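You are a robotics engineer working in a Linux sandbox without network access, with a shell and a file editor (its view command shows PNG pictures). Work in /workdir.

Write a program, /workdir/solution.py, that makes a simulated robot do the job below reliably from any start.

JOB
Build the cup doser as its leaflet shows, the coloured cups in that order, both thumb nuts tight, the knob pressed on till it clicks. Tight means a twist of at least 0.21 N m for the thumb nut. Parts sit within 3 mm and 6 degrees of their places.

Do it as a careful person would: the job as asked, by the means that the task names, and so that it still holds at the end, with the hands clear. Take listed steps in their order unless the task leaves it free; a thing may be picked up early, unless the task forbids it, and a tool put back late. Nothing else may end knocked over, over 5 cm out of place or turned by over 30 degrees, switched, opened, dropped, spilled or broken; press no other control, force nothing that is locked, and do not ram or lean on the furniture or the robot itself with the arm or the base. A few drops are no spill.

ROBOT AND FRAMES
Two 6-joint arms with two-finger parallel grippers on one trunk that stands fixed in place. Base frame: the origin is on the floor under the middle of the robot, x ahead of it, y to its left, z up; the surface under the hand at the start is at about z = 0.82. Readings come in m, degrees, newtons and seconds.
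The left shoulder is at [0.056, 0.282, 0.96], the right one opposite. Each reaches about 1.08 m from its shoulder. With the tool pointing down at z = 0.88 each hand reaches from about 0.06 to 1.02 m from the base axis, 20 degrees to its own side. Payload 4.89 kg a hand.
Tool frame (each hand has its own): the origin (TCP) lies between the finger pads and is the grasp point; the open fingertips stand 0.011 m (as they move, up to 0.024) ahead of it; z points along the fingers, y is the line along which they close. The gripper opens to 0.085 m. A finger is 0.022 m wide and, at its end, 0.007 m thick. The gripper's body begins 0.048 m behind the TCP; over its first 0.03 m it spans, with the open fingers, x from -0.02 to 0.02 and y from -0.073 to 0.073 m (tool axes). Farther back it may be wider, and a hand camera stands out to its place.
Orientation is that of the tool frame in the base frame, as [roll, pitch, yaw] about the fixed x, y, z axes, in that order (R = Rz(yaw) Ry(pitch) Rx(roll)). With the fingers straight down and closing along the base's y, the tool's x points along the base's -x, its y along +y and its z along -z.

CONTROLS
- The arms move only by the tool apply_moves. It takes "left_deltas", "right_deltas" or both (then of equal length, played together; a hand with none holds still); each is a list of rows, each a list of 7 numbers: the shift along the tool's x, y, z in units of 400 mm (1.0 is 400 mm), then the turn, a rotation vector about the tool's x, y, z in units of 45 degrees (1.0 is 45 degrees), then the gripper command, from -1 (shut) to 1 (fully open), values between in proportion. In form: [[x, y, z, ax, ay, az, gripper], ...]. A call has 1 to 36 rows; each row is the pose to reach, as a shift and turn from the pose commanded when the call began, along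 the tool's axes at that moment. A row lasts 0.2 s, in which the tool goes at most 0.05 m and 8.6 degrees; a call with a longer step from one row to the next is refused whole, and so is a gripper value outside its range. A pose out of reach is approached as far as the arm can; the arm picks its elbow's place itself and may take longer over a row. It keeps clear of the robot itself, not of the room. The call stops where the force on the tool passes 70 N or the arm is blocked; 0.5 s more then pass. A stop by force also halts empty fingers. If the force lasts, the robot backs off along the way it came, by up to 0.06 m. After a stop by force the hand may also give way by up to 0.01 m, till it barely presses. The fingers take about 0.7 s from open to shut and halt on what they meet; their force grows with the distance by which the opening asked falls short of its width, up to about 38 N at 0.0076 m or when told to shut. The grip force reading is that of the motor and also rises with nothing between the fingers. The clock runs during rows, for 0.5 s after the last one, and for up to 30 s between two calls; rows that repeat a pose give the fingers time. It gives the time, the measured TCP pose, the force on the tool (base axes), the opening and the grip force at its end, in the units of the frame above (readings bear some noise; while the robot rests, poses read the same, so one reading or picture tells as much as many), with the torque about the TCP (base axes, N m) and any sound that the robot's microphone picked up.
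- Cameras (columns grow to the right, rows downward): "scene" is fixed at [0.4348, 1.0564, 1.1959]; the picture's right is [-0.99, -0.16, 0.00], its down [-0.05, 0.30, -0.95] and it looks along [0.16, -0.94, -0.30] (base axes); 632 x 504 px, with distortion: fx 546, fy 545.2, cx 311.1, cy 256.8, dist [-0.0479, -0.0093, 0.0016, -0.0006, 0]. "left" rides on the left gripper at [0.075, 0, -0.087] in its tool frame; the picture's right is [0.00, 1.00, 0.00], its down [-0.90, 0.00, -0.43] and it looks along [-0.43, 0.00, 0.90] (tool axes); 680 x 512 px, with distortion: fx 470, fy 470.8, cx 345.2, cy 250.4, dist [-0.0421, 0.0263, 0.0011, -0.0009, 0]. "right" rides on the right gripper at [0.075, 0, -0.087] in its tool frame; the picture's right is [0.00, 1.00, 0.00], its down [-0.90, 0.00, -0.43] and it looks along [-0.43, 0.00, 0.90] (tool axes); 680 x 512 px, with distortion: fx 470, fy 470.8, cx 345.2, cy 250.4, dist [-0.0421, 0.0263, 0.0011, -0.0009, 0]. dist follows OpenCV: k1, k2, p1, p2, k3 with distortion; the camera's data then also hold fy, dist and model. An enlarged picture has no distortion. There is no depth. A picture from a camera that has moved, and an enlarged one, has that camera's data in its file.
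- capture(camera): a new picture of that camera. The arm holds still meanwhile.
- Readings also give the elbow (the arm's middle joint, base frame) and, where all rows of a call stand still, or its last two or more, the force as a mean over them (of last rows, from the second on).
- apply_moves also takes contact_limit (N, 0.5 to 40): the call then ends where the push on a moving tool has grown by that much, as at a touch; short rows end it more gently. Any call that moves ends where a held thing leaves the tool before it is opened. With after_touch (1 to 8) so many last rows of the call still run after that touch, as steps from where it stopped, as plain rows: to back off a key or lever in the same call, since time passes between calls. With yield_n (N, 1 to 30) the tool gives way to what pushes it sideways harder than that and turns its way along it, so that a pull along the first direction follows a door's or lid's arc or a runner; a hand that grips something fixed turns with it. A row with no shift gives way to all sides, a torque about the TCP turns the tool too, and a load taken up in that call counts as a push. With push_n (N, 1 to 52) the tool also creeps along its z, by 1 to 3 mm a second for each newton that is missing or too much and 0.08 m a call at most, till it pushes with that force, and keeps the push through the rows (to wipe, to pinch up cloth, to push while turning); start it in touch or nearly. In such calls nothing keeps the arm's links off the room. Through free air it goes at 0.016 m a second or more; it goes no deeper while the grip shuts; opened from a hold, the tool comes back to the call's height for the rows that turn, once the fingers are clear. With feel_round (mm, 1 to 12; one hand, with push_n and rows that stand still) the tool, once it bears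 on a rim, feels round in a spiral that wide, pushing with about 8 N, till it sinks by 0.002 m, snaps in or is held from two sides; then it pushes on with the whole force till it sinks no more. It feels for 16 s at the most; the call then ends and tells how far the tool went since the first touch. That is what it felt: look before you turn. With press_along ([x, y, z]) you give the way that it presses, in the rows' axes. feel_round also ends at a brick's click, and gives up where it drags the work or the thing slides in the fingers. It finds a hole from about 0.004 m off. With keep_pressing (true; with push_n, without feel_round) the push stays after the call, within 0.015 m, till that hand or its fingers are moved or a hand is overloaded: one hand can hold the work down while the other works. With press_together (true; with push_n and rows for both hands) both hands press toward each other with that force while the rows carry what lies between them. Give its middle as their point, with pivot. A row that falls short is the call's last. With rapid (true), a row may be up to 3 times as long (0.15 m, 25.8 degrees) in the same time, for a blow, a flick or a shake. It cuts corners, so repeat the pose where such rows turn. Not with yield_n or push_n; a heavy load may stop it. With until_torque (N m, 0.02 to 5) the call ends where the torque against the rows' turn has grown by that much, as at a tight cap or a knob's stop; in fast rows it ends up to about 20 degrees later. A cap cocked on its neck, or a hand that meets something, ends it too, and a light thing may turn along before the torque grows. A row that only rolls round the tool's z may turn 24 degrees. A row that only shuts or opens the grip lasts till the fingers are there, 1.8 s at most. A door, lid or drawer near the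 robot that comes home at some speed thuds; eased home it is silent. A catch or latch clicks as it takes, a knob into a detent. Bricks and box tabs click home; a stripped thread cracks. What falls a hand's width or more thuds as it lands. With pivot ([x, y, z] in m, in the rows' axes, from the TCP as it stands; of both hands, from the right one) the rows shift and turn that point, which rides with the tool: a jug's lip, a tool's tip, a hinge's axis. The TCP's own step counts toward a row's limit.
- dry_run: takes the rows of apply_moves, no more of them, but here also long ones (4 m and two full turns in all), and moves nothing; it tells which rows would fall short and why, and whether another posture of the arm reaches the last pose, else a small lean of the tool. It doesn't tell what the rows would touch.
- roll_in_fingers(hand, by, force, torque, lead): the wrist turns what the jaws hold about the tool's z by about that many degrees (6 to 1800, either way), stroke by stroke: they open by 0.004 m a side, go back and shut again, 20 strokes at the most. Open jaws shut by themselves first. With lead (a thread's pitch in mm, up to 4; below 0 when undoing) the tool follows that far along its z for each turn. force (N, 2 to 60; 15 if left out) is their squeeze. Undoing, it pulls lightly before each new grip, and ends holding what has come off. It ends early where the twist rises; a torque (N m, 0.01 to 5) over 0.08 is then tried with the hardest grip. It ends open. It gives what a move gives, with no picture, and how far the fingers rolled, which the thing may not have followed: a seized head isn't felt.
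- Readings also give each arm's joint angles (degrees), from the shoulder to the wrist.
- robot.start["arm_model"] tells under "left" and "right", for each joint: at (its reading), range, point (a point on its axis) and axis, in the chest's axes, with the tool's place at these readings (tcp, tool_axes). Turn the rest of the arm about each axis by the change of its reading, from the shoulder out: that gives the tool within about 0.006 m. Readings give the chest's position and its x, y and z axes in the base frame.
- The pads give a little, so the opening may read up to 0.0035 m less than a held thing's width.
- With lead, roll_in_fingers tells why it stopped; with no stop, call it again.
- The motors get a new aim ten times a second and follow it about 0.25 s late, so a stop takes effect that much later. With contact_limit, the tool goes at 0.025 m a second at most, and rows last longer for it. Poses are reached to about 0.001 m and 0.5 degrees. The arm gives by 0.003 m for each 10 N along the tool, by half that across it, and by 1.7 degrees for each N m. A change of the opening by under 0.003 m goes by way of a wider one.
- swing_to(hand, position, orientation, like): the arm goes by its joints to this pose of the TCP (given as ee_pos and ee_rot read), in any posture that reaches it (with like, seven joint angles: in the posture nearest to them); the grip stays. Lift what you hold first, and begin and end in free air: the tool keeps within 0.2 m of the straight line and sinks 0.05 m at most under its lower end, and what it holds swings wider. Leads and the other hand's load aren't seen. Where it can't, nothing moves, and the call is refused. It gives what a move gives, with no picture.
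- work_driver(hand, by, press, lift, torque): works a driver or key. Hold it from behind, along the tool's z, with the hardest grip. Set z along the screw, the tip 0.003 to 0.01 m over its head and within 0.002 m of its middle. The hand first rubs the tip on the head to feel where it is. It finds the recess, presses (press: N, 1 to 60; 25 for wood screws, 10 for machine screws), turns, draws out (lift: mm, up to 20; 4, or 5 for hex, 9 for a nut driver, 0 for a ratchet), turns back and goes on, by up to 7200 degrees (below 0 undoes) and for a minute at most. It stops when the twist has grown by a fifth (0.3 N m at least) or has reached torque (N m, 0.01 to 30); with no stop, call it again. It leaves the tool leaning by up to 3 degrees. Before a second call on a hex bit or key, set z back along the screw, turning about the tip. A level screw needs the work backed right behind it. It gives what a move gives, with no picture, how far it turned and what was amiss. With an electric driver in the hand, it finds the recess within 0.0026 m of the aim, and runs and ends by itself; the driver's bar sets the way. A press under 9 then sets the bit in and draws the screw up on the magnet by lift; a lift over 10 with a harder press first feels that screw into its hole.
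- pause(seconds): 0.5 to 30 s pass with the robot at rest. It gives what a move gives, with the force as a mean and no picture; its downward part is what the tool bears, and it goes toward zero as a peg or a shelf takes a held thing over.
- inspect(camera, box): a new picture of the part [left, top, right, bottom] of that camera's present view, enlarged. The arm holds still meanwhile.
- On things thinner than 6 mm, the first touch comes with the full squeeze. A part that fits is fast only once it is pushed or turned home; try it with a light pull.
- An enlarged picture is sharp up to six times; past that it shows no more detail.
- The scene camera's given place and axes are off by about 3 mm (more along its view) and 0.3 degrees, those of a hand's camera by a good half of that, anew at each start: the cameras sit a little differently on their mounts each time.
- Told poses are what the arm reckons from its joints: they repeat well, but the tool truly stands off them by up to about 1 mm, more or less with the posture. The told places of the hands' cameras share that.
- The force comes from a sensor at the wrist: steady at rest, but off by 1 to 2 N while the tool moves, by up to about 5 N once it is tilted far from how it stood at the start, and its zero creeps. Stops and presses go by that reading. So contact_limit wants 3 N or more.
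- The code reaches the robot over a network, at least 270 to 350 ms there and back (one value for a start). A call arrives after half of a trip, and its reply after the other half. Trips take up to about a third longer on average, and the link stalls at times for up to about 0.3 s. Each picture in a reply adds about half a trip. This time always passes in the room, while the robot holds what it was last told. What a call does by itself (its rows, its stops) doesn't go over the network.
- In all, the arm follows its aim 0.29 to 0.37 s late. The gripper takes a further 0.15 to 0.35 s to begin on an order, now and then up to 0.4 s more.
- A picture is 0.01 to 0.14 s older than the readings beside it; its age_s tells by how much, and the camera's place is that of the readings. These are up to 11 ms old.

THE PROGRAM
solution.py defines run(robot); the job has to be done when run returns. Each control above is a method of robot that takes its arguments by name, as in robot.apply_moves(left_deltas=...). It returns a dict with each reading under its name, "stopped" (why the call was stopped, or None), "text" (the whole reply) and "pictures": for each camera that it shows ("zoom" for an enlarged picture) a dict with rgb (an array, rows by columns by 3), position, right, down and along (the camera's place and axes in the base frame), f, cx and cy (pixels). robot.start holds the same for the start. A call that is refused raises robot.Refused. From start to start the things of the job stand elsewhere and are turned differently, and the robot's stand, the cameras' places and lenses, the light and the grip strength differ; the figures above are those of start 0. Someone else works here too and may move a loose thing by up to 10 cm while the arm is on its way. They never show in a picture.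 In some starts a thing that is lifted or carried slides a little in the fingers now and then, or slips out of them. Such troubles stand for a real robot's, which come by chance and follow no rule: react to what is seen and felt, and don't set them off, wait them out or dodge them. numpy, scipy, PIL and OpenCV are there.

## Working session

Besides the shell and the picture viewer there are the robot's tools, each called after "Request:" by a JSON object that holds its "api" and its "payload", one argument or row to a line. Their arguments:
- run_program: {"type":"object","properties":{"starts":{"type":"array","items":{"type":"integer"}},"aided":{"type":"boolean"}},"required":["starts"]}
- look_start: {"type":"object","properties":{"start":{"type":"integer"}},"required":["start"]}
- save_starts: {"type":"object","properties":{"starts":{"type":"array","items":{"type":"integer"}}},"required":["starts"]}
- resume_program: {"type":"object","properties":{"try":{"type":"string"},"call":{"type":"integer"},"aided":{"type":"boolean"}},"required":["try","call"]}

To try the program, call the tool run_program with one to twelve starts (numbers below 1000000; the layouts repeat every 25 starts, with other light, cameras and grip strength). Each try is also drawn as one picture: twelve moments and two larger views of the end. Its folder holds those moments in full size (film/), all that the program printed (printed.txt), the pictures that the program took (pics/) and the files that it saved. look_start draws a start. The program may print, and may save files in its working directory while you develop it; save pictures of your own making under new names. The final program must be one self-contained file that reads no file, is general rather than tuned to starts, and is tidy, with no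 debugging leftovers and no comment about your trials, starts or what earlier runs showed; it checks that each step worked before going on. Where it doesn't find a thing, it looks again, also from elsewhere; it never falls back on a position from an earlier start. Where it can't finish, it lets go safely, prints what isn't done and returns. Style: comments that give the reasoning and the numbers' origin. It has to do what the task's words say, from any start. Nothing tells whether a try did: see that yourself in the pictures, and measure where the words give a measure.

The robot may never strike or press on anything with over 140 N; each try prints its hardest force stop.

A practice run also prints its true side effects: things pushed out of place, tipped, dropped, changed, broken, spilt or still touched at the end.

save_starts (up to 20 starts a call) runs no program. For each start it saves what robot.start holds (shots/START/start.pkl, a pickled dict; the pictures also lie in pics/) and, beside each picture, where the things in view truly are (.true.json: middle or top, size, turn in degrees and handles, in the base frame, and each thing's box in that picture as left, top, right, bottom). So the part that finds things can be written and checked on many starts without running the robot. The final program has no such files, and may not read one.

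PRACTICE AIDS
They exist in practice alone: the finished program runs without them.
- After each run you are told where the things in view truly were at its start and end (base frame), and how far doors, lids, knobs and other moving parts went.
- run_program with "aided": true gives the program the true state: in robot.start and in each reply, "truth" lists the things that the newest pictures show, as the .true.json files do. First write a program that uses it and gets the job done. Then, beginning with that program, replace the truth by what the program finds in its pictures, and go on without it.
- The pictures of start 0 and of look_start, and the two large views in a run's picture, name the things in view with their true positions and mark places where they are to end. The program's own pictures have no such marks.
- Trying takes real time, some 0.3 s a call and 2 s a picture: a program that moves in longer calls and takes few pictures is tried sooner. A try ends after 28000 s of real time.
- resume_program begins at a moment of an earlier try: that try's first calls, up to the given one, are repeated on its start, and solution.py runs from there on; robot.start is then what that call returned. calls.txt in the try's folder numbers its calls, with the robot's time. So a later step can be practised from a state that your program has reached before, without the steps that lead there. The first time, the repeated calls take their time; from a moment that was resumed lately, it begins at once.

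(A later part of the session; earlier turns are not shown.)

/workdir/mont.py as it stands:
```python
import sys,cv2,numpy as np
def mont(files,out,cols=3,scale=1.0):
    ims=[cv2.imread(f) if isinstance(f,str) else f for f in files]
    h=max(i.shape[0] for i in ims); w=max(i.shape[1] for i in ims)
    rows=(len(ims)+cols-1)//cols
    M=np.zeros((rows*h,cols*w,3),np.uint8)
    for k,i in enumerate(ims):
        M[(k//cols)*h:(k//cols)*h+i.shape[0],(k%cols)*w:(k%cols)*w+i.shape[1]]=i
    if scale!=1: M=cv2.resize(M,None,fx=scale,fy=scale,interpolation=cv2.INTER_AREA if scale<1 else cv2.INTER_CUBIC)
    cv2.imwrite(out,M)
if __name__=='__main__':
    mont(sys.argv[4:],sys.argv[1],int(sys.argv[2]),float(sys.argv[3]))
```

Request:
{"api": "run_program", "payload": {
  "starts": [175,176,177,178,179,180,181,182,183,184,185,186]
}}

```text
start 175: the program ran to its end; ended at 1354 s after 464 calls; force stops 0; side effects: none; picture: runs/033_start175/film.png
truly, at the start (base frame, m): brass collar middle [0.549, 0.547, 0.839], turned -142.0 degrees; cup wheel middle [0.696, 0.415, 0.845], turned -90.0 degrees; green dose cup middle [0.626, -0.109, 0.85], turned -90.0 degrees; yellow dose cup middle [0.728, -0.28, 0.84], turned -93.0 degrees; red dose cup middle [0.555, -0.158, 0.85], turned 176.0 degrees; green dose cup middle [0.562, -0.079, 0.85], turned 101.0 degrees; yellow dose cup middle [0.687, -0.164, 0.85], turned 177.0 degrees; red dose cup middle [0.798, -0.103, 0.834], turned 92.0 degrees; blue bridge middle [0.746, 0.19, 0.846], turned -90.0 degrees; feed throat middle [0.825, -0.012, 0.852], turned 90.0 degrees; black spacer middle [0.832, 0.443, 0.846], turned 77.0 degrees; black spacer middle [0.574, 0.442, 0.855], turned -62.0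 degrees; thumb nut middle [0.679, -0.101, 0.838], turned 13.0 degrees; thumb nut middle [0.57, 0.002, 0.838], turned 83.0 degrees; spindle knob middle [0.836, 0.489, 0.831], turned 39.0 degrees; doser base middle [0.62, 0.19, 0.875], turned -90.0 degrees
truly, at the end (base frame, m): cup wheel middle [0.62, 0.19, 0.879], turned -90.0 degrees; green dose cup middle [0.62, 0.142, 0.866], turned -132.0 degrees; yellow dose cup middle [0.661, 0.166, 0.866], turned -99.0 degrees; red dose cup middle [0.578, 0.166, 0.866], turned 174.0 degrees; yellow dose cup middle [0.579, 0.213, 0.866], turned 175.0 degrees; red dose cup middle [0.661, 0.213, 0.866], turned 179.0 degrees; blue bridge middle [0.619, 0.19, 0.901], turned -90.0 degrees; feed throat middle [0.825, -0.012, 0.852], turned 90.0 degrees; black spacer middle [0.619, 0.084, 0.871], turned 79.0 degrees; black spacer middle [0.62, 0.295, 0.871], turned -57.0 degrees; thumb nut middle [0.619, 0.085, 0.913], turned -4.0 degrees; thumb nut middle [0.62, 0.295, 0.913], turned 46.0 degrees; check scale tare button middle [0.549, -0.635, 0.839], slid to -0.0 (shut 0.0, open 0.002)
truly, parts that move: reset button slides from 0 (shut) to 4 (open) mm: -0 at the start, -0 to -0 on the way, -0 at the end; gauge plunger slides from 0 (shut) to 45 (open) mm: -0 at the start, -0 to -0 on the way, -0 at the end; check scale tare button slides from 0 (shut) to 2 (open) mm: -0 at the start, -0 to -0 on the way, -0 at the end
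Trying again: no free way for the left hand
Trying again: the knob slipped out of the fingers
Stopped, because there is no room to grip the knob.
Not done: knob, feed throat

start 176: the program ran to its end; ended at 1355 s after 458 calls; force stops 0; side effects: none; picture: runs/033_start176/film.png
truly, at the start (base frame, m): brass collar middle [0.909, 0.322, 0.829], turned 131.0 degrees; cup wheel middle [0.796, 0.415, 0.845], turned -90.0 degrees; green dose cup middle [0.646, -0.173, 0.85], turned 79.0 degrees; yellow dose cup middle [0.788, -0.115, 0.85], turned -54.0 degrees; red dose cup middle [0.88, -0.254, 0.84], turned -121.0 degrees; green dose cup middle [0.763, -0.265, 0.834], turned 2.0 degrees; yellow dose cup middle [0.824, -0.22, 0.85], turned 12.0 degrees; red dose cup middle [0.899, -0.151, 0.84], turned -43.0 degrees; blue bridge middle [0.846, 0.19, 0.846], turned -90.0 degrees; feed throat middle [0.922, -0.033, 0.852], turned -127.0 degrees; black spacer middle [0.688, 0.355, 0.855], turned -140.0 degrees; black spacer middle [0.666, 0.504, 0.855], turned -92.0 degrees; thumb nut middle [0.763, 0.03, 0.838], turned 129.0 degrees; thumb nut middle [0.908, 0.059, 0.828], turned 128.0 degrees; spindle knob middle [0.729, 0.679, 0.833], turned -40.0 degrees; doser base middle [0.72, 0.19, 0.875], turned -90.0 degrees
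truly, at the end (base frame, m): cup wheel middle [0.72, 0.191, 0.879], turned -90.0 degrees; green dose cup middle [0.72, 0.239, 0.866], turned 125.0 degrees; yellow dose cup middle [0.678, 0.214, 0.866], turned -56.0 degrees; red dose cup middle [0.678, 0.168, 0.866], turned -99.0 degrees; green dose cup middle [0.719, 0.143, 0.866], turned 75.0 degrees; yellow dose cup middle [0.761, 0.167, 0.866], turned 16.0 degrees; red dose cup middle [0.761, 0.214, 0.866], turned -36.0 degrees; blue bridge middle [0.72, 0.191, 0.901], turned -90.0 degrees; feed throat middle [0.72, 0.143, 0.921], turned -98.0 degrees; black spacer middle [0.721, 0.295, 0.871], turned -119.0 degrees; black spacer middle [0.72, 0.085, 0.871], turned -88.0 degrees; thumb nut middle [0.72, 0.295, 0.913], turned 169.0 degrees; thumb nut middle [0.72, 0.085, 0.913], turned 102.0 degrees; spindle knob middle [0.72, 0.19, 0.917], turned -71.0 degrees
truly, parts that move: reset button slides from 0 (shut) to 4 (open) mm: -0 at the start, -0 to -0 on the way, -0 at the end; gauge plunger slides from 0 (shut) to 45 (open) mm: -0 at the start, -0 to -0 on the way, -0 at the end
The doser is built.

start 177: the program ran to its end; ended at 1332 s after 452 calls; force stops 0; side effects: none; picture: runs/033_start177/film.png
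truly, at the start (base frame, m): brass collar middle [0.633, 0.53, 0.835], turned 27.0 degrees; cup wheel middle [0.669, 0.352, 0.845], turned 9.0 degrees; green dose cup middle [0.772, -0.292, 0.85], turned 16.0 degrees; yellow dose cup middle [0.802, 0.073, 0.84], turned 6.0 degrees; red dose cup middle [0.583, -0.149, 0.85], turned -167.0 degrees; green dose cup middle [0.814, 0.001, 0.84], turned -168.0 degrees; yellow dose cup middle [0.798, -0.065, 0.84], turned 6.0 degrees; red dose cup middle [0.596, -0.33, 0.85], turned 46.0 degrees; blue bridge middle [0.746, 0.09, 0.846], turned -90.0 degrees; feed throat middle [0.746, -0.366, 0.852], turned -89.0 degrees; black spacer middle [0.679, 0.5, 0.855], turned -70.0 degrees; black spacer middle [0.585, 0.499, 0.855], turned -103.0 degrees; thumb nut middle [0.589, -0.09, 0.838], turned -163.0 degrees; thumb nut middle [0.68, -0.237, 0.838], turned 58.0 degrees; spindle knob middle [0.807, 0.313, 0.831], turned -34.0 degrees; doser base middle [0.62, 0.09, 0.875], turned -90.0 degrees
truly, at the end (base frame, m): cup wheel middle [0.62, 0.09, 0.879], turned 30.0 degrees; green dose cup middle [0.619, 0.042, 0.866], turned -39.0 degrees; yellow dose cup middle [0.579, 0.114, 0.866], turned 6.0 degrees; red dose cup middle [0.661, 0.115, 0.866], turned -167.0 degrees; green dose cup middle [0.62, 0.137, 0.866], turned 158.0 degrees; yellow dose cup middle [0.662, 0.067, 0.866], turned 12.0 degrees; red dose cup middle [0.578, 0.066, 0.866], turned 46.0 degrees; blue bridge middle [0.619, 0.09, 0.901], turned -90.0 degrees; feed throat middle [0.62, 0.042, 0.921], turned -71.0 degrees; black spacer middle [0.62, -0.015, 0.871], turned -72.0 degrees; black spacer middle [0.62, 0.195, 0.871], turned -103.0 degrees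; thumb nut middle [0.62, 0.195, 0.913], turned -176.0 degrees; thumb nut middle [0.62, -0.015, 0.913], turned 40.0 degrees; spindle knob middle [0.62, 0.09, 0.917], turned -32.0 degrees
truly, parts that move: reset button slides from 0 (shut) to 4 (open) mm: -0 at the start, -0 to -0 on the way, -0 at the end
Trying again: the fingers did not close on the thumb nut as they should
The doser is built.

start 178: the program ran to its end; ended at 1369 s after 462 calls; force stops 0; side effects: none; picture: runs/033_start178/film.png
truly, at the start (base frame, m): brass collar middle [0.839, 0.515, 0.834], turned 91.0 degrees; cup wheel middle [0.746, 0.315, 0.845], turned -90.0 degrees; green dose cup middle [0.866, -0.198, 0.84], turned 140.0 degrees; yellow dose cup middle [0.616, -0.296, 0.85], turned -79.0 degrees; red dose cup middle [0.763, -0.205, 0.85], turned -102.0 degrees; green dose cup middle [0.676, -0.222, 0.85], turned 81.0 degrees; yellow dose cup middle [0.852, -0.033, 0.84], turned 118.0 degrees; red dose cup middle [0.686, -0.337, 0.85], turned 65.0 degrees; blue bridge middle [0.796, 0.09, 0.846], turned -90.0 degrees; feed throat middle [0.853, -0.252, 0.84], turned -23.0 degrees; black spacer middle [0.695, 0.481, 0.855], turned -56.0 degrees; black spacer middle [0.85, 0.46, 0.846], turned 138.0 degrees; thumb nut middle [0.711, -0.077, 0.838], turned 106.0 degrees; thumb nut middle [0.875, -0.11, 0.828], turned -177.0 degrees; spindle knob middle [0.745, 0.557, 0.831], turned -90.0 degrees; doser base middle [0.67, 0.09, 0.875], turned -90.0 degrees
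truly, at the end (base frame, m): cup wheel middle [0.67, 0.09, 0.879], turned -90.0 degrees; green dose cup middle [0.669, 0.042, 0.866], turned 134.0 degrees; yellow dose cup middle [0.711, 0.066, 0.866], turned -77.0 degrees; red dose cup middle [0.712, 0.114, 0.866], turned -99.0 degrees; green dose cup middle [0.669, 0.139, 0.866], turned 29.0 degrees; yellow dose cup middle [0.628, 0.114, 0.866], turned 122.0 degrees; red dose cup middle [0.628, 0.066, 0.866], turned 64.0 degrees; blue bridge middle [0.67, 0.09, 0.901], turned -90.0 degrees; feed throat middle [0.67, 0.042, 0.921], turned 102.0 degrees; black spacer middle [0.67, 0.195, 0.871], turned -55.0 degrees; black spacer middle [0.67, -0.015, 0.871], turned 143.0 degrees; thumb nut middle [0.67, 0.195, 0.913], turned 77.0 degrees; thumb nut middle [0.67, -0.015, 0.913], turned 160.0 degrees; spindle knob middle [0.67, 0.09, 0.917], turned -85.0 degrees
truly, parts that move: reset button slides from 0 (shut) to 4 (open) mm: -0 at the start, -0 to -0 on the way, -0 at the end; gauge plunger slides from 0 (shut) to 45 (open) mm: -0 at the start, -0 to -0 on the way, -0 at the end
Trying again: the fingers did not close on the thumb nut as they should
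The doser is built.

start 179: the program ran to its end; ended at 1330 s after 458 calls; force stops 0; side effects: none; picture: runs/033_start179/film.png
truly, at the start (base frame, m): brass collar middle [0.674, 0.367, 0.839], turned -10.0 degrees; cup wheel middle [0.746, 0.215, 0.845], turned -90.0 degrees; green dose cup middle [0.671, -0.461, 0.84], turned 155.0 degrees; yellow dose cup middle [0.6, -0.426, 0.85], turned -32.0 degrees; red dose cup middle [0.825, -0.166, 0.85], turned -43.0 degrees; green dose cup middle [0.853, -0.252, 0.84], turned -123.0 degrees; yellow dose cup middle [0.727, -0.502, 0.84], turned -30.0 degrees; red dose cup middle [0.795, -0.248, 0.85], turned -19.0 degrees; blue bridge middle [0.796, -0.01, 0.846], turned -90.0 degrees; feed throat middle [0.763, -0.337, 0.862], turned 139.0 degrees; black spacer middle [0.646, 0.431, 0.846], turned -51.0 degrees; black spacer middle [0.604, 0.301, 0.855], turned 78.0 degrees; thumb nut middle [0.842, -0.424, 0.828], turned -179.0 degrees; thumb nut middle [0.855, -0.351, 0.828], turned -104.0 degrees; spindle knob middle [0.613, 0.38, 0.841], turned -169.0 degrees; doser base middle [0.67, -0.01, 0.875], turned -90.0 degrees
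truly, at the end (base frame, m): cup wheel middle [0.67, -0.01, 0.879], turned -91.0 degrees; green dose cup middle [0.669, -0.059, 0.866], turned 110.0 degrees; yellow dose cup middle [0.628, 0.015, 0.866], turned -32.0 degrees; red dose cup middle [0.712, 0.013, 0.866], turned -44.0 degrees; green dose cup middle [0.67, 0.038, 0.866], turned -161.0 degrees; yellow dose cup middle [0.711, -0.034, 0.866], turned -177.0 degrees; red dose cup middle [0.628, -0.034, 0.866], turned -21.0 degrees; blue bridge middle [0.67, -0.01, 0.901], turned -90.0 degrees; feed throat middle [0.671, -0.058, 0.921], turned 156.0 degrees; black spacer middle [0.67, -0.116, 0.871], turned -78.0 degrees; black spacer middle [0.67, 0.095, 0.871], turned 78.0 degrees; thumb nut middle [0.67, -0.115, 0.913], turned 157.0 degrees; thumb nut middle [0.67, 0.095, 0.913], turned -125.0 degrees; spindle knob middle [0.67, -0.01, 0.917], turned -167.0 degrees
truly, parts that move: reset button slides from 0 (shut) to 4 (open) mm: -0 at the start, -0 to -0 on the way, -0 at the end; gauge plunger slides from 0 (shut) to 45 (open) mm: -0 at the start, -0 to -0 on the way, -0 at the end
Trying again: the wheel has moved
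The doser is built.

start 180: the program ran to its end; ended at 1268 s after 444 calls; force stops 0; side effects: none; picture: runs/033_start180/film.png
truly, at the start (base frame, m): brass collar middle [0.637, 0.381, 0.839], turned -72.0 degrees; cup wheel middle [0.746, 0.315, 0.845], turned -90.0 degrees; green dose cup middle [0.642, -0.339, 0.85], turned -131.0 degrees; yellow dose cup middle [0.787, -0.262, 0.85], turned 125.0 degrees; red dose cup middle [0.864, 0.172, 0.84], turned 77.0 degrees; green dose cup middle [0.714, -0.161, 0.85], turned -133.0 degrees; yellow dose cup middle [0.729, -0.24, 0.85], turned 53.0 degrees; red dose cup middle [0.87, -0.047, 0.84], turned -12.0 degrees; blue bridge middle [0.796, 0.09, 0.846], turned -90.0 degrees; feed throat middle [0.878, -0.168, 0.852], turned -71.0 degrees; black spacer middle [0.849, 0.329, 0.846], turned 163.0 degrees; black spacer middle [0.846, 0.407, 0.846], turned -151.0 degrees; thumb nut middle [0.66, -0.168, 0.838], turned 104.0 degrees; thumb nut middle [0.761, -0.09, 0.838], turned -81.0 degrees; spindle knob middle [0.604, 0.289, 0.841], turned -149.0 degrees; doser base middle [0.67, 0.09, 0.875], turned -90.0 degrees
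truly, at the end (base frame, m): cup wheel middle [0.67, 0.09, 0.879], turned -90.0 degrees; green dose cup middle [0.67, 0.043, 0.866], turned -175.0 degrees; yellow dose cup middle [0.712, 0.066, 0.866], turned 126.0 degrees; red dose cup middle [0.711, 0.113, 0.866], turned 78.0 degrees; green dose cup middle [0.669, 0.138, 0.866], turned -171.0 degrees; yellow dose cup middle [0.628, 0.114, 0.866], turned 53.0 degrees; red dose cup middle [0.628, 0.066, 0.866], turned -11.0 degrees; blue bridge middle [0.67, 0.09, 0.901], turned -90.0 degrees; feed throat middle [0.67, 0.042, 0.921], turned -47.0 degrees; black spacer middle [0.67, 0.195, 0.871], turned 165.0 degrees; black spacer middle [0.67, -0.016, 0.871], turned -156.0 degrees; thumb nut middle [0.67, -0.015, 0.913], turned 77.0 degrees; thumb nut middle [0.67, 0.195, 0.913], turned -99.0 degrees; spindle knob middle [0.67, 0.09, 0.917], turned -146.0 degrees
truly, parts that move: reset button slides from 0 (shut) to 4 (open) mm: -0 at the start, -0 to -0 on the way, -0 at the end
Trying again: the green cup has moved
The doser is built.

start 181: the program ran to its end; ended at 1318 s after 471 calls; force stops 0; side effects: none; picture: runs/033_start181/film.png
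truly, at the start (base frame, m): brass collar middle [0.9, 0.428, 0.829], turned 24.0 degrees; cup wheel middle [0.796, 0.315, 0.845], turned -90.0 degrees; green dose cup middle [0.765, -0.078, 0.85], turned 136.0 degrees; yellow dose cup middle [0.676, -0.209, 0.85], turned -9.0 degrees; red dose cup middle [0.751, -0.359, 0.84], turned 135.0 degrees; green dose cup middle [0.854, -0.101, 0.85], turned 95.0 degrees; yellow dose cup middle [0.906, 0.002, 0.84], turned -42.0 degrees; red dose cup middle [0.849, -0.185, 0.85], turned -87.0 degrees; blue bridge middle [0.846, 0.09, 0.846], turned -90.0 degrees; feed throat middle [0.781, -0.249, 0.862], turned 6.0 degrees; black spacer middle [0.757, 0.418, 0.855], turned 135.0 degrees; black spacer middle [0.7, 0.471, 0.855], turned 179.0 degrees; thumb nut middle [0.898, -0.149, 0.828], turned 107.0 degrees; thumb nut middle [0.875, -0.271, 0.838], turned 120.0 degrees; spindle knob middle [0.829, 0.509, 0.841], turned -174.0 degrees; doser base middle [0.72, 0.09, 0.875], turned -90.0 degrees
truly, at the end (base frame, m): cup wheel middle [0.72, 0.089, 0.879], turned -89.0 degrees; green dose cup middle [0.72, 0.137, 0.866], turned 103.0 degrees; yellow dose cup middle [0.762, 0.066, 0.866], turned -11.0 degrees; red dose cup middle [0.679, 0.065, 0.866], turned 132.0 degrees; green dose cup middle [0.721, 0.041, 0.866], turned 56.0 degrees; yellow dose cup middle [0.678, 0.113, 0.866], turned -40.0 degrees; red dose cup middle [0.761, 0.115, 0.866], turned -85.0 degrees; blue bridge middle [0.72, 0.09, 0.901], turned -90.0 degrees; feed throat middle [0.72, 0.041, 0.921], turned 30.0 degrees; black spacer middle [0.721, 0.195, 0.871], turned 132.0 degrees; black spacer middle [0.72, -0.015, 0.871], turned 177.0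 degrees; thumb nut middle [0.72, 0.195, 0.913], turned 84.0 degrees; thumb nut middle [0.72, -0.015, 0.913], turned 94.0 degrees; spindle knob middle [0.72, 0.09, 0.917], turned -170.0 degrees
truly, parts that move: reset button slides from 0 (shut) to 4 (open) mm: -0 at the start, -0 to -0 on the way, -0 at the end; gauge plunger slides from 0 (shut) to 45 (open) mm: -0 at the start, -0 to -0 on the way, -0 at the end
The doser is built.

start 182: the program ran to its end; ended at 1253 s after 422 calls; force stops 0; side effects: none; picture: runs/033_start182/film.png
truly, at the start (base frame, m): brass collar middle [0.579, 0.341, 0.839], turned 165.0 degrees; cup wheel middle [0.696, 0.315, 0.845], turned -90.0 degrees; green dose cup middle [0.833, -0.175, 0.84], turned -112.0 degrees; yellow dose cup middle [0.812, 0.029, 0.84], turned -174.0 degrees; red dose cup middle [0.574, -0.335, 0.85], turned 178.0 degrees; green dose cup middle [0.678, -0.183, 0.85], turned 74.0 degrees; yellow dose cup middle [0.819, -0.093, 0.84], turned 58.0 degrees; red dose cup middle [0.759, -0.364, 0.84], turned 1.0 degrees; blue bridge middle [0.746, 0.09, 0.846], turned -90.0 degrees; feed throat middle [0.68, -0.256, 0.862], turned 149.0 degrees; black spacer middle [0.778, 0.532, 0.846], turned -14.0 degrees; black spacer middle [0.828, 0.424, 0.846], turned -45.0 degrees; thumb nut middle [0.564, -0.08, 0.838], turned 105.0 degrees; thumb nut middle [0.654, -0.094, 0.838], turned 111.0 degrees; spindle knob middle [0.574, 0.481, 0.841], turned 148.0 degrees; doser base middle [0.62, 0.09, 0.875], turned -90.0 degrees
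truly, at the end (base frame, m): cup wheel middle [0.62, 0.09, 0.879], turned -91.0 degrees; green dose cup middle [0.619, 0.042, 0.866], turned -155.0 degrees; yellow dose cup middle [0.578, 0.114, 0.866], turned 178.0 degrees; red dose cup middle [0.662, 0.113, 0.866], turned 178.0 degrees; green dose cup middle [0.62, 0.139, 0.866], turned 93.0 degrees; yellow dose cup middle [0.66, 0.066, 0.866], turned 53.0 degrees; red dose cup middle [0.578, 0.067, 0.866], turned 3.0 degrees; blue bridge middle [0.62, 0.089, 0.901], turned -90.0 degrees; feed throat middle [0.619, 0.042, 0.921], turned 165.0 degrees; black spacer middle [0.62, -0.015, 0.871], turned -18.0 degrees; black spacer middle [0.62, 0.194, 0.871], turned -39.0 degrees; thumb nut middle [0.62, 0.195, 0.913], turned 89.0 degrees; thumb nut middle [0.62, -0.015, 0.913], turned 105.0 degrees; spindle knob middle [0.62, 0.09, 0.917], turned 146.0 degrees
truly, parts that move: reset button slides from 0 (shut) to 4 (open) mm: -0 at the start, -0 to -0 on the way, -0 at the end; gauge plunger slides from 0 (shut) to 45 (open) mm: -0 at the start, -0 to -0 on the way, -0 at the end; emergency stop button slides from 0 (shut) to 8 (open) mm: 0 at the start, 0 to 0 on the way, 0 at the end; cycle button slides from 0 (shut) to 4 (open) mm: -0 at the start, -0 to -0 on the way, -0 at the end
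The doser is built.

start 183: the program ran to its end; ended at 1378 s after 454 calls; force stops 0; side effects: none; picture: runs/033_start183/film.png
truly, at the start (base frame, m): brass collar middle [0.684, 0.482, 0.834], turned 12.0 degrees; cup wheel middle [0.746, 0.265, 0.845], turned -90.0 degrees; green dose cup middle [0.853, -0.113, 0.84], turned 176.0 degrees; yellow dose cup middle [0.713, -0.216, 0.85], turned -13.0 degrees; red dose cup middle [0.598, -0.409, 0.84], turned 117.0 degrees; green dose cup middle [0.772, -0.258, 0.85], turned 113.0 degrees; yellow dose cup middle [0.742, -0.426, 0.84], turned -161.0 degrees; red dose cup middle [0.854, -0.046, 0.84], turned 30.0 degrees; blue bridge middle [0.796, 0.04, 0.846], turned -90.0 degrees; feed throat middle [0.635, -0.173, 0.862], turned 146.0 degrees; black spacer middle [0.809, 0.437, 0.855], turned -34.0 degrees; black spacer middle [0.815, 0.504, 0.83], turned 174.0 degrees; thumb nut middle [0.598, -0.292, 0.838], turned -38.0 degrees; thumb nut middle [0.869, -0.168, 0.828], turned -11.0 degrees; spindle knob middle [0.856, 0.34, 0.831], turned -46.0 degrees; doser base middle [0.67, 0.04, 0.875], turned -90.0 degrees
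truly, at the end (base frame, m): cup wheel middle [0.67, 0.04, 0.879], turned -89.0 degrees; green dose cup middle [0.67, 0.088, 0.866], turned 133.0 degrees; yellow dose cup middle [0.629, 0.064, 0.866], turned -14.0 degrees; red dose cup middle [0.629, 0.016, 0.866], turned 116.0 degrees; green dose cup middle [0.671, -0.008, 0.866], turned 77.0 degrees; yellow dose cup middle [0.713, 0.016, 0.866], turned -165.0 degrees; red dose cup middle [0.711, 0.065, 0.866], turned 29.0 degrees; blue bridge middle [0.67, 0.04, 0.901], turned -90.0 degrees; feed throat middle [0.671, -0.008, 0.921], turned 170.0 degrees; black spacer middle [0.67, 0.145, 0.871], turned -35.0 degrees; black spacer middle [0.669, -0.065, 0.871], turned 81.0 degrees; thumb nut middle [0.67, -0.065, 0.913], turned -59.0 degrees; thumb nut middle [0.67, 0.145, 0.913], turned -27.0 degrees; spindle knob middle [0.67, 0.04, 0.917], turned -43.0 degrees
truly, parts that move: reset button slides from 0 (shut) to 4 (open) mm: -0 at the start, -0 to -0 on the way, -0 at the end; gauge plunger slides from 0 (shut) to 45 (open) mm: -0 at the start, -0 to -0 on the way, -0 at the end
The doser is built.

start 184: the program ran to its end; ended at 1388 s after 465 calls; force stops 0; side effects: none; picture: runs/033_start184/film.png
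truly, at the start (base frame, m): brass collar middle [0.705, 0.539, 0.839], turned 34.0 degrees; cup wheel middle [0.796, 0.365, 0.845], turned -90.0 degrees; green dose cup middle [0.923, -0.163, 0.84], turned -119.0 degrees; yellow dose cup middle [0.735, -0.065, 0.85], turned -127.0 degrees; red dose cup middle [0.914, 0.194, 0.84], turned 112.0 degrees; green dose cup middle [0.709, -0.203, 0.85], turned -48.0 degrees; yellow dose cup middle [0.795, -0.334, 0.84], turned -15.0 degrees; red dose cup middle [0.72, -0.325, 0.84], turned 41.0 degrees; blue bridge middle [0.846, 0.14, 0.846], turned -90.0 degrees; feed throat middle [0.755, -0.259, 0.851], turned -73.0 degrees; black spacer middle [0.678, 0.411, 0.855], turned 42.0 degrees; black spacer middle [0.825, 0.549, 0.855], turned 28.0 degrees; thumb nut middle [0.885, -0.244, 0.832], turned 65.0 degrees; thumb nut middle [0.893, -0.056, 0.828], turned -61.0 degrees; spindle knob middle [0.921, 0.446, 0.831], turned -9.0 degrees; doser base middle [0.72, 0.14, 0.875], turned -90.0 degrees
truly, at the end (base frame, m): cup wheel middle [0.72, 0.14, 0.879], turned -89.0 degrees; green dose cup middle [0.721, 0.092, 0.866], turned -162.0 degrees; yellow dose cup middle [0.679, 0.164, 0.866], turned -125.0 degrees; red dose cup middle [0.761, 0.165, 0.866], turned 110.0 degrees; green dose cup middle [0.72, 0.188, 0.866], turned -39.0 degrees; yellow dose cup middle [0.762, 0.116, 0.866], turned 3.0 degrees; red dose cup middle [0.679, 0.116, 0.866], turned 3.0 degrees; blue bridge middle [0.72, 0.14, 0.901], turned -90.0 degrees; feed throat middle [0.721, 0.092, 0.921], turned -7.0 degrees; black spacer middle [0.721, 0.244, 0.871], turned 39.0 degrees; black spacer middle [0.72, 0.035, 0.871], turned 31.0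 degrees; thumb nut middle [0.72, 0.035, 0.913], turned -131.0 degrees; thumb nut middle [0.72, 0.245, 0.913], turned -87.0 degrees; spindle knob middle [0.72, 0.14, 0.917], turned -4.0 degrees
truly, parts that move: reset button slides from 0 (shut) to 4 (open) mm: -0 at the start, -0 to -0 on the way, -0 at the end; gauge plunger slides from 0 (shut) to 45 (open) mm: -0 at the start, -0 to -0 on the way, -0 at the end
Trying again: the collar slipped out of the fingers
The doser is built.

start 185: the program ran to its end; ended at 1375 s after 471 calls; force stops 0; side effects: none; picture: runs/033_start185/film.png
truly, at the start (base frame, m): brass collar middle [0.617, 0.417, 0.839], turned 93.0 degrees; cup wheel middle [0.746, 0.365, 0.845], turned -90.0 degrees; green dose cup middle [0.856, -0.052, 0.84], turned 66.0 degrees; yellow dose cup middle [0.729, -0.266, 0.85], turned 33.0 degrees; red dose cup middle [0.598, -0.032, 0.85], turned -151.0 degrees; green dose cup middle [0.863, 0.132, 0.84], turned 148.0 degrees; yellow dose cup middle [0.753, -0.168, 0.85], turned 112.0 degrees; red dose cup middle [0.847, -0.113, 0.84], turned 149.0 degrees; blue bridge middle [0.796, 0.14, 0.846], turned -90.0 degrees; feed throat middle [0.843, -0.251, 0.852], turned 134.0 degrees; black spacer middle [0.791, 0.485, 0.855], turned -47.0 degrees; black spacer middle [0.665, 0.555, 0.855], turned 80.0 degrees; thumb nut middle [0.728, -0.094, 0.838], turned -121.0 degrees; thumb nut middle [0.652, -0.316, 0.828], turned 118.0 degrees; spindle knob middle [0.601, 0.365, 0.841], turned 109.0 degrees; gauge plunger middle [0.9, -0.4, 1.096], slid to -0.0 (shut 0.0, open 0.045)
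truly, at the end (base frame, m): cup wheel middle [0.67, 0.14, 0.879], turned -90.0 degrees; green dose cup middle [0.67, 0.092, 0.866], turned 28.0 degrees; yellow dose cup middle [0.711, 0.117, 0.866], turned 34.0 degrees; red dose cup middle [0.711, 0.164, 0.866], turned -148.0 degrees; green dose cup middle [0.67, 0.188, 0.866], turned 109.0 degrees; yellow dose cup middle [0.628, 0.165, 0.866], turned 113.0 degrees; red dose cup middle [0.629, 0.116, 0.866], turned 149.0 degrees; blue bridge middle [0.67, 0.14, 0.901], turned -90.0 degrees; feed throat middle [0.67, 0.092, 0.921], turned 157.0 degrees; black spacer middle [0.671, 0.245, 0.871], turned -49.0 degrees; black spacer middle [0.67, 0.035, 0.871], turned 75.0 degrees; thumb nut middle [0.67, 0.245, 0.913], turned -147.0 degrees; thumb nut middle [0.67, 0.035, 0.913], turned 99.0 degrees; spindle knob middle [0.67, 0.14, 0.917], turned 104.0 degrees
truly, parts that move: gauge plunger slides from 0 (shut) to 45 (open) mm: -0 at the start, -0 to -0 on the way, -0 at the end; reset button slides from 0 (shut) to 4 (open) mm: -0 at the start, -0 to -0 on the way, -0 at the end
Trying again: the fingers did not close on the collar as they should
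Trying again: the collar slipped out of the fingers
Trying again: the thumb nut slipped out of the fingers
The doser is built.

start 186: the program ran to its end; ended at 1448 s after 481 calls; force stops 0; side effects: none; picture: runs/033_start186/film.png
truly, at the start (base frame, m): brass collar middle [0.814, 0.478, 0.835], turned -148.0 degrees; cup wheel middle [0.746, 0.265, 0.845], turned -90.0 degrees; green dose cup middle [0.86, -0.327, 0.834], turned 83.0 degrees; yellow dose cup middle [0.801, -0.413, 0.84], turned -128.0 degrees; red dose cup middle [0.784, -0.272, 0.85], turned -93.0 degrees; green dose cup middle [0.86, -0.006, 0.84], turned 166.0 degrees; yellow dose cup middle [0.806, -0.145, 0.85], turned 102.0 degrees; red dose cup middle [0.729, -0.148, 0.85], turned 88.0 degrees; blue bridge middle [0.796, 0.04, 0.846], turned -90.0 degrees; feed throat middle [0.64, -0.131, 0.862], turned -178.0 degrees; black spacer middle [0.728, 0.495, 0.846], turned -32.0 degrees; black spacer middle [0.64, 0.46, 0.855], turned 163.0 degrees; thumb nut middle [0.606, -0.283, 0.838], turned -164.0 degrees; thumb nut middle [0.724, -0.426, 0.828], turned 90.0 degrees; spindle knob middle [0.697, 0.419, 0.841], turned 38.0 degrees; doser base middle [0.67, 0.04, 0.875], turned -90.0 degrees
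truly, at the end (base frame, m): cup wheel middle [0.67, 0.04, 0.879], turned -90.0 degrees; green dose cup middle [0.67, -0.007, 0.866], turned 106.0 degrees; yellow dose cup middle [0.711, 0.016, 0.866], turned -132.0 degrees; red dose cup middle [0.629, 0.016, 0.866], turned -87.0 degrees; green dose cup middle [0.67, 0.088, 0.866], turned 142.0 degrees; yellow dose cup middle [0.629, 0.063, 0.866], turned 100.0 degrees; red dose cup middle [0.712, 0.064, 0.866], turned 84.0 degrees; blue bridge middle [0.67, 0.04, 0.901], turned -90.0 degrees; feed throat middle [0.671, -0.008, 0.921], turned -173.0 degrees; black spacer middle [0.67, -0.065, 0.871], turned -33.0 degrees; black spacer middle [0.671, 0.145, 0.871], turned 169.0 degrees; thumb nut middle [0.67, 0.145, 0.913], turned 169.0 degrees; thumb nut middle [0.67, -0.065, 0.913], turned 117.0 degrees; spindle knob middle [0.67, 0.04, 0.917], turned 42.0 degrees
truly, parts that move: reset button slides from 0 (shut) to 4 (open) mm: -0 at the start, -0 to -0 on the way, -0 at the end; gauge plunger slides from 0 (shut) to 45 (open) mm: -0 at the start, -0 to -0 on the way, -0 at the end; cycle button slides from 0 (shut) to 4 (open) mm: -0 at the start, -0 to -0 on the way, -0 at the end
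The doser is built.
```

View /workdir/runs/033_start175/film.png

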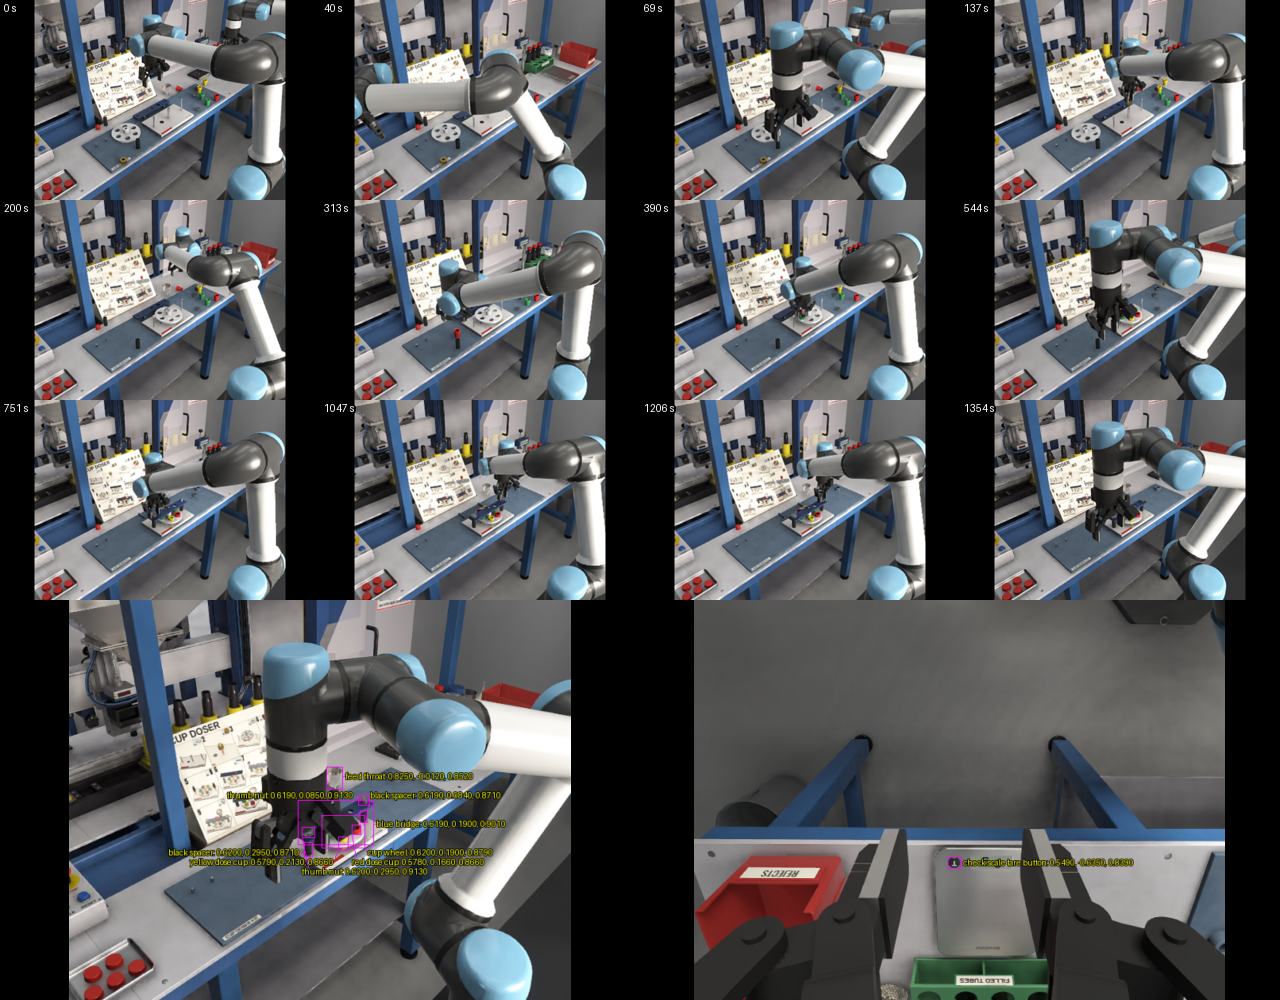

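```bash
cd /workdir && cp solution.py final_v7.py && cp -r src src_v7 && tail -45 runs/033_start175/calls.txt | cut -c1-230; ls runs/033_start175/pics | tail -20
```

```text
420 1214.3 s apply_moves
421 1216.0 s apply_moves
422 1231.0 s roll_in_fingers
423 1232.7 s apply_moves
424 1233.0 s capture
425 1234.9 s apply_moves
426 1236.6 s apply_moves
427 1238.3 s apply_moves
428 1240.2 s apply_moves
429 1241.9 s apply_moves
430 1243.6 s apply_moves
431 1245.3 s apply_moves
432 1247.0 s apply_moves
433 1248.7 s apply_moves
434 1250.4 s apply_moves
435 1252.1 s apply_moves
436 1253.8 s apply_moves
437 1255.5 s apply_moves
438 1257.2 s apply_moves
439 1258.9 s apply_moves
440 1260.8 s apply_moves
441 1262.9 s apply_moves
442 1266.7 s apply_moves
443 1266.9 s inspect
444 1271.4 s apply_moves
445 1271.7 s inspect
446 1275.9 s apply_moves
447 1276.2 s capture
448 1278.2 s apply_moves
449 1280.9 s apply_moves
450 1283.0 s apply_moves
451 1285.1 s apply_moves
452 1289.1 s apply_moves
453 1291.4 s apply_moves
454 1295.1 s apply_moves
455 1295.4 s capture
456 1299.1 s apply_moves
457 1299.4 s capture
458 1303.0 s apply_moves
459 1303.3 s capture
460 1336.2 s apply_moves
461 1336.4 s inspect
462 1340.9 s apply_moves
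463 1341.2 s inspect
464 1353.9 s apply_moves
455_left.json
455_left.png
475_left.json
475_left.png
494_zoom.json
494_zoom.png
497_zoom.json
497_zoom.png
499_left.json
499_left.png
507_left.json
507_left.png
509_left.json
509_left.png
511_left.json
511_left.png
513_zoom.json
513_zoom.png
516_zoom.json
516_zoom.png
```

```bash
cd /workdir && P=runs/033_start175/pics && python3 mont.py /tmp/m175.png 3 0.65 $P/499_left.png $P/507_left.png $P/509_left.png $P/511_left.png $P/513_zoom.png $P/516_zoom.png; cat m7.py
```

```text
# dev only: go on from the checkpoint of an earlier try that matches this moment
def run(robot):
    import glob
    def miss(f):
        st=pickle.load(open(f,'rb'))
        return sum(np.linalg.norm(a['T'][:3,3]-a['bias']-robot.start[a['name']+'_ee_pos']) for a in st['arms'])
    f=min(glob.glob('/workdir/runs/%s*/c*.pkl'%FROM),key=lambda f:(round(miss(f),4),-int(f[-7:-4]))); print(f,miss(f))
    job=restore(robot,f)
    for a in job.arms: a.note(robot.start)
    job.todo=job.todo[:LIMIT]
    drops=re.findall(r'DROP (.*?) \d+ \[(.*)\]',open(os.path.dirname(f)+'/log.txt').read())
    if drops and drops[-1][0] in('feed throat','thumb nut','knob'):
        at=job.bench.at(*map(float,drops[-1][1].split())); p=min((p for p in job.bench.loose() if p.shape.name==drops[-1][0]),key=lambda p:p.distance_to(at) if p.last_seen is not None else 9); p.T,p.last_seen=None,at
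    try:
        for panel in PANELS:
            for step in panel:
                if step in job.todo: checkpoint(job,step.kind.name); job.install(step,panel)
        print('ok')
    except Trouble as t: print('Stopped:',t)
    job.withdraw()
FROM,LIMIT='031',2
```

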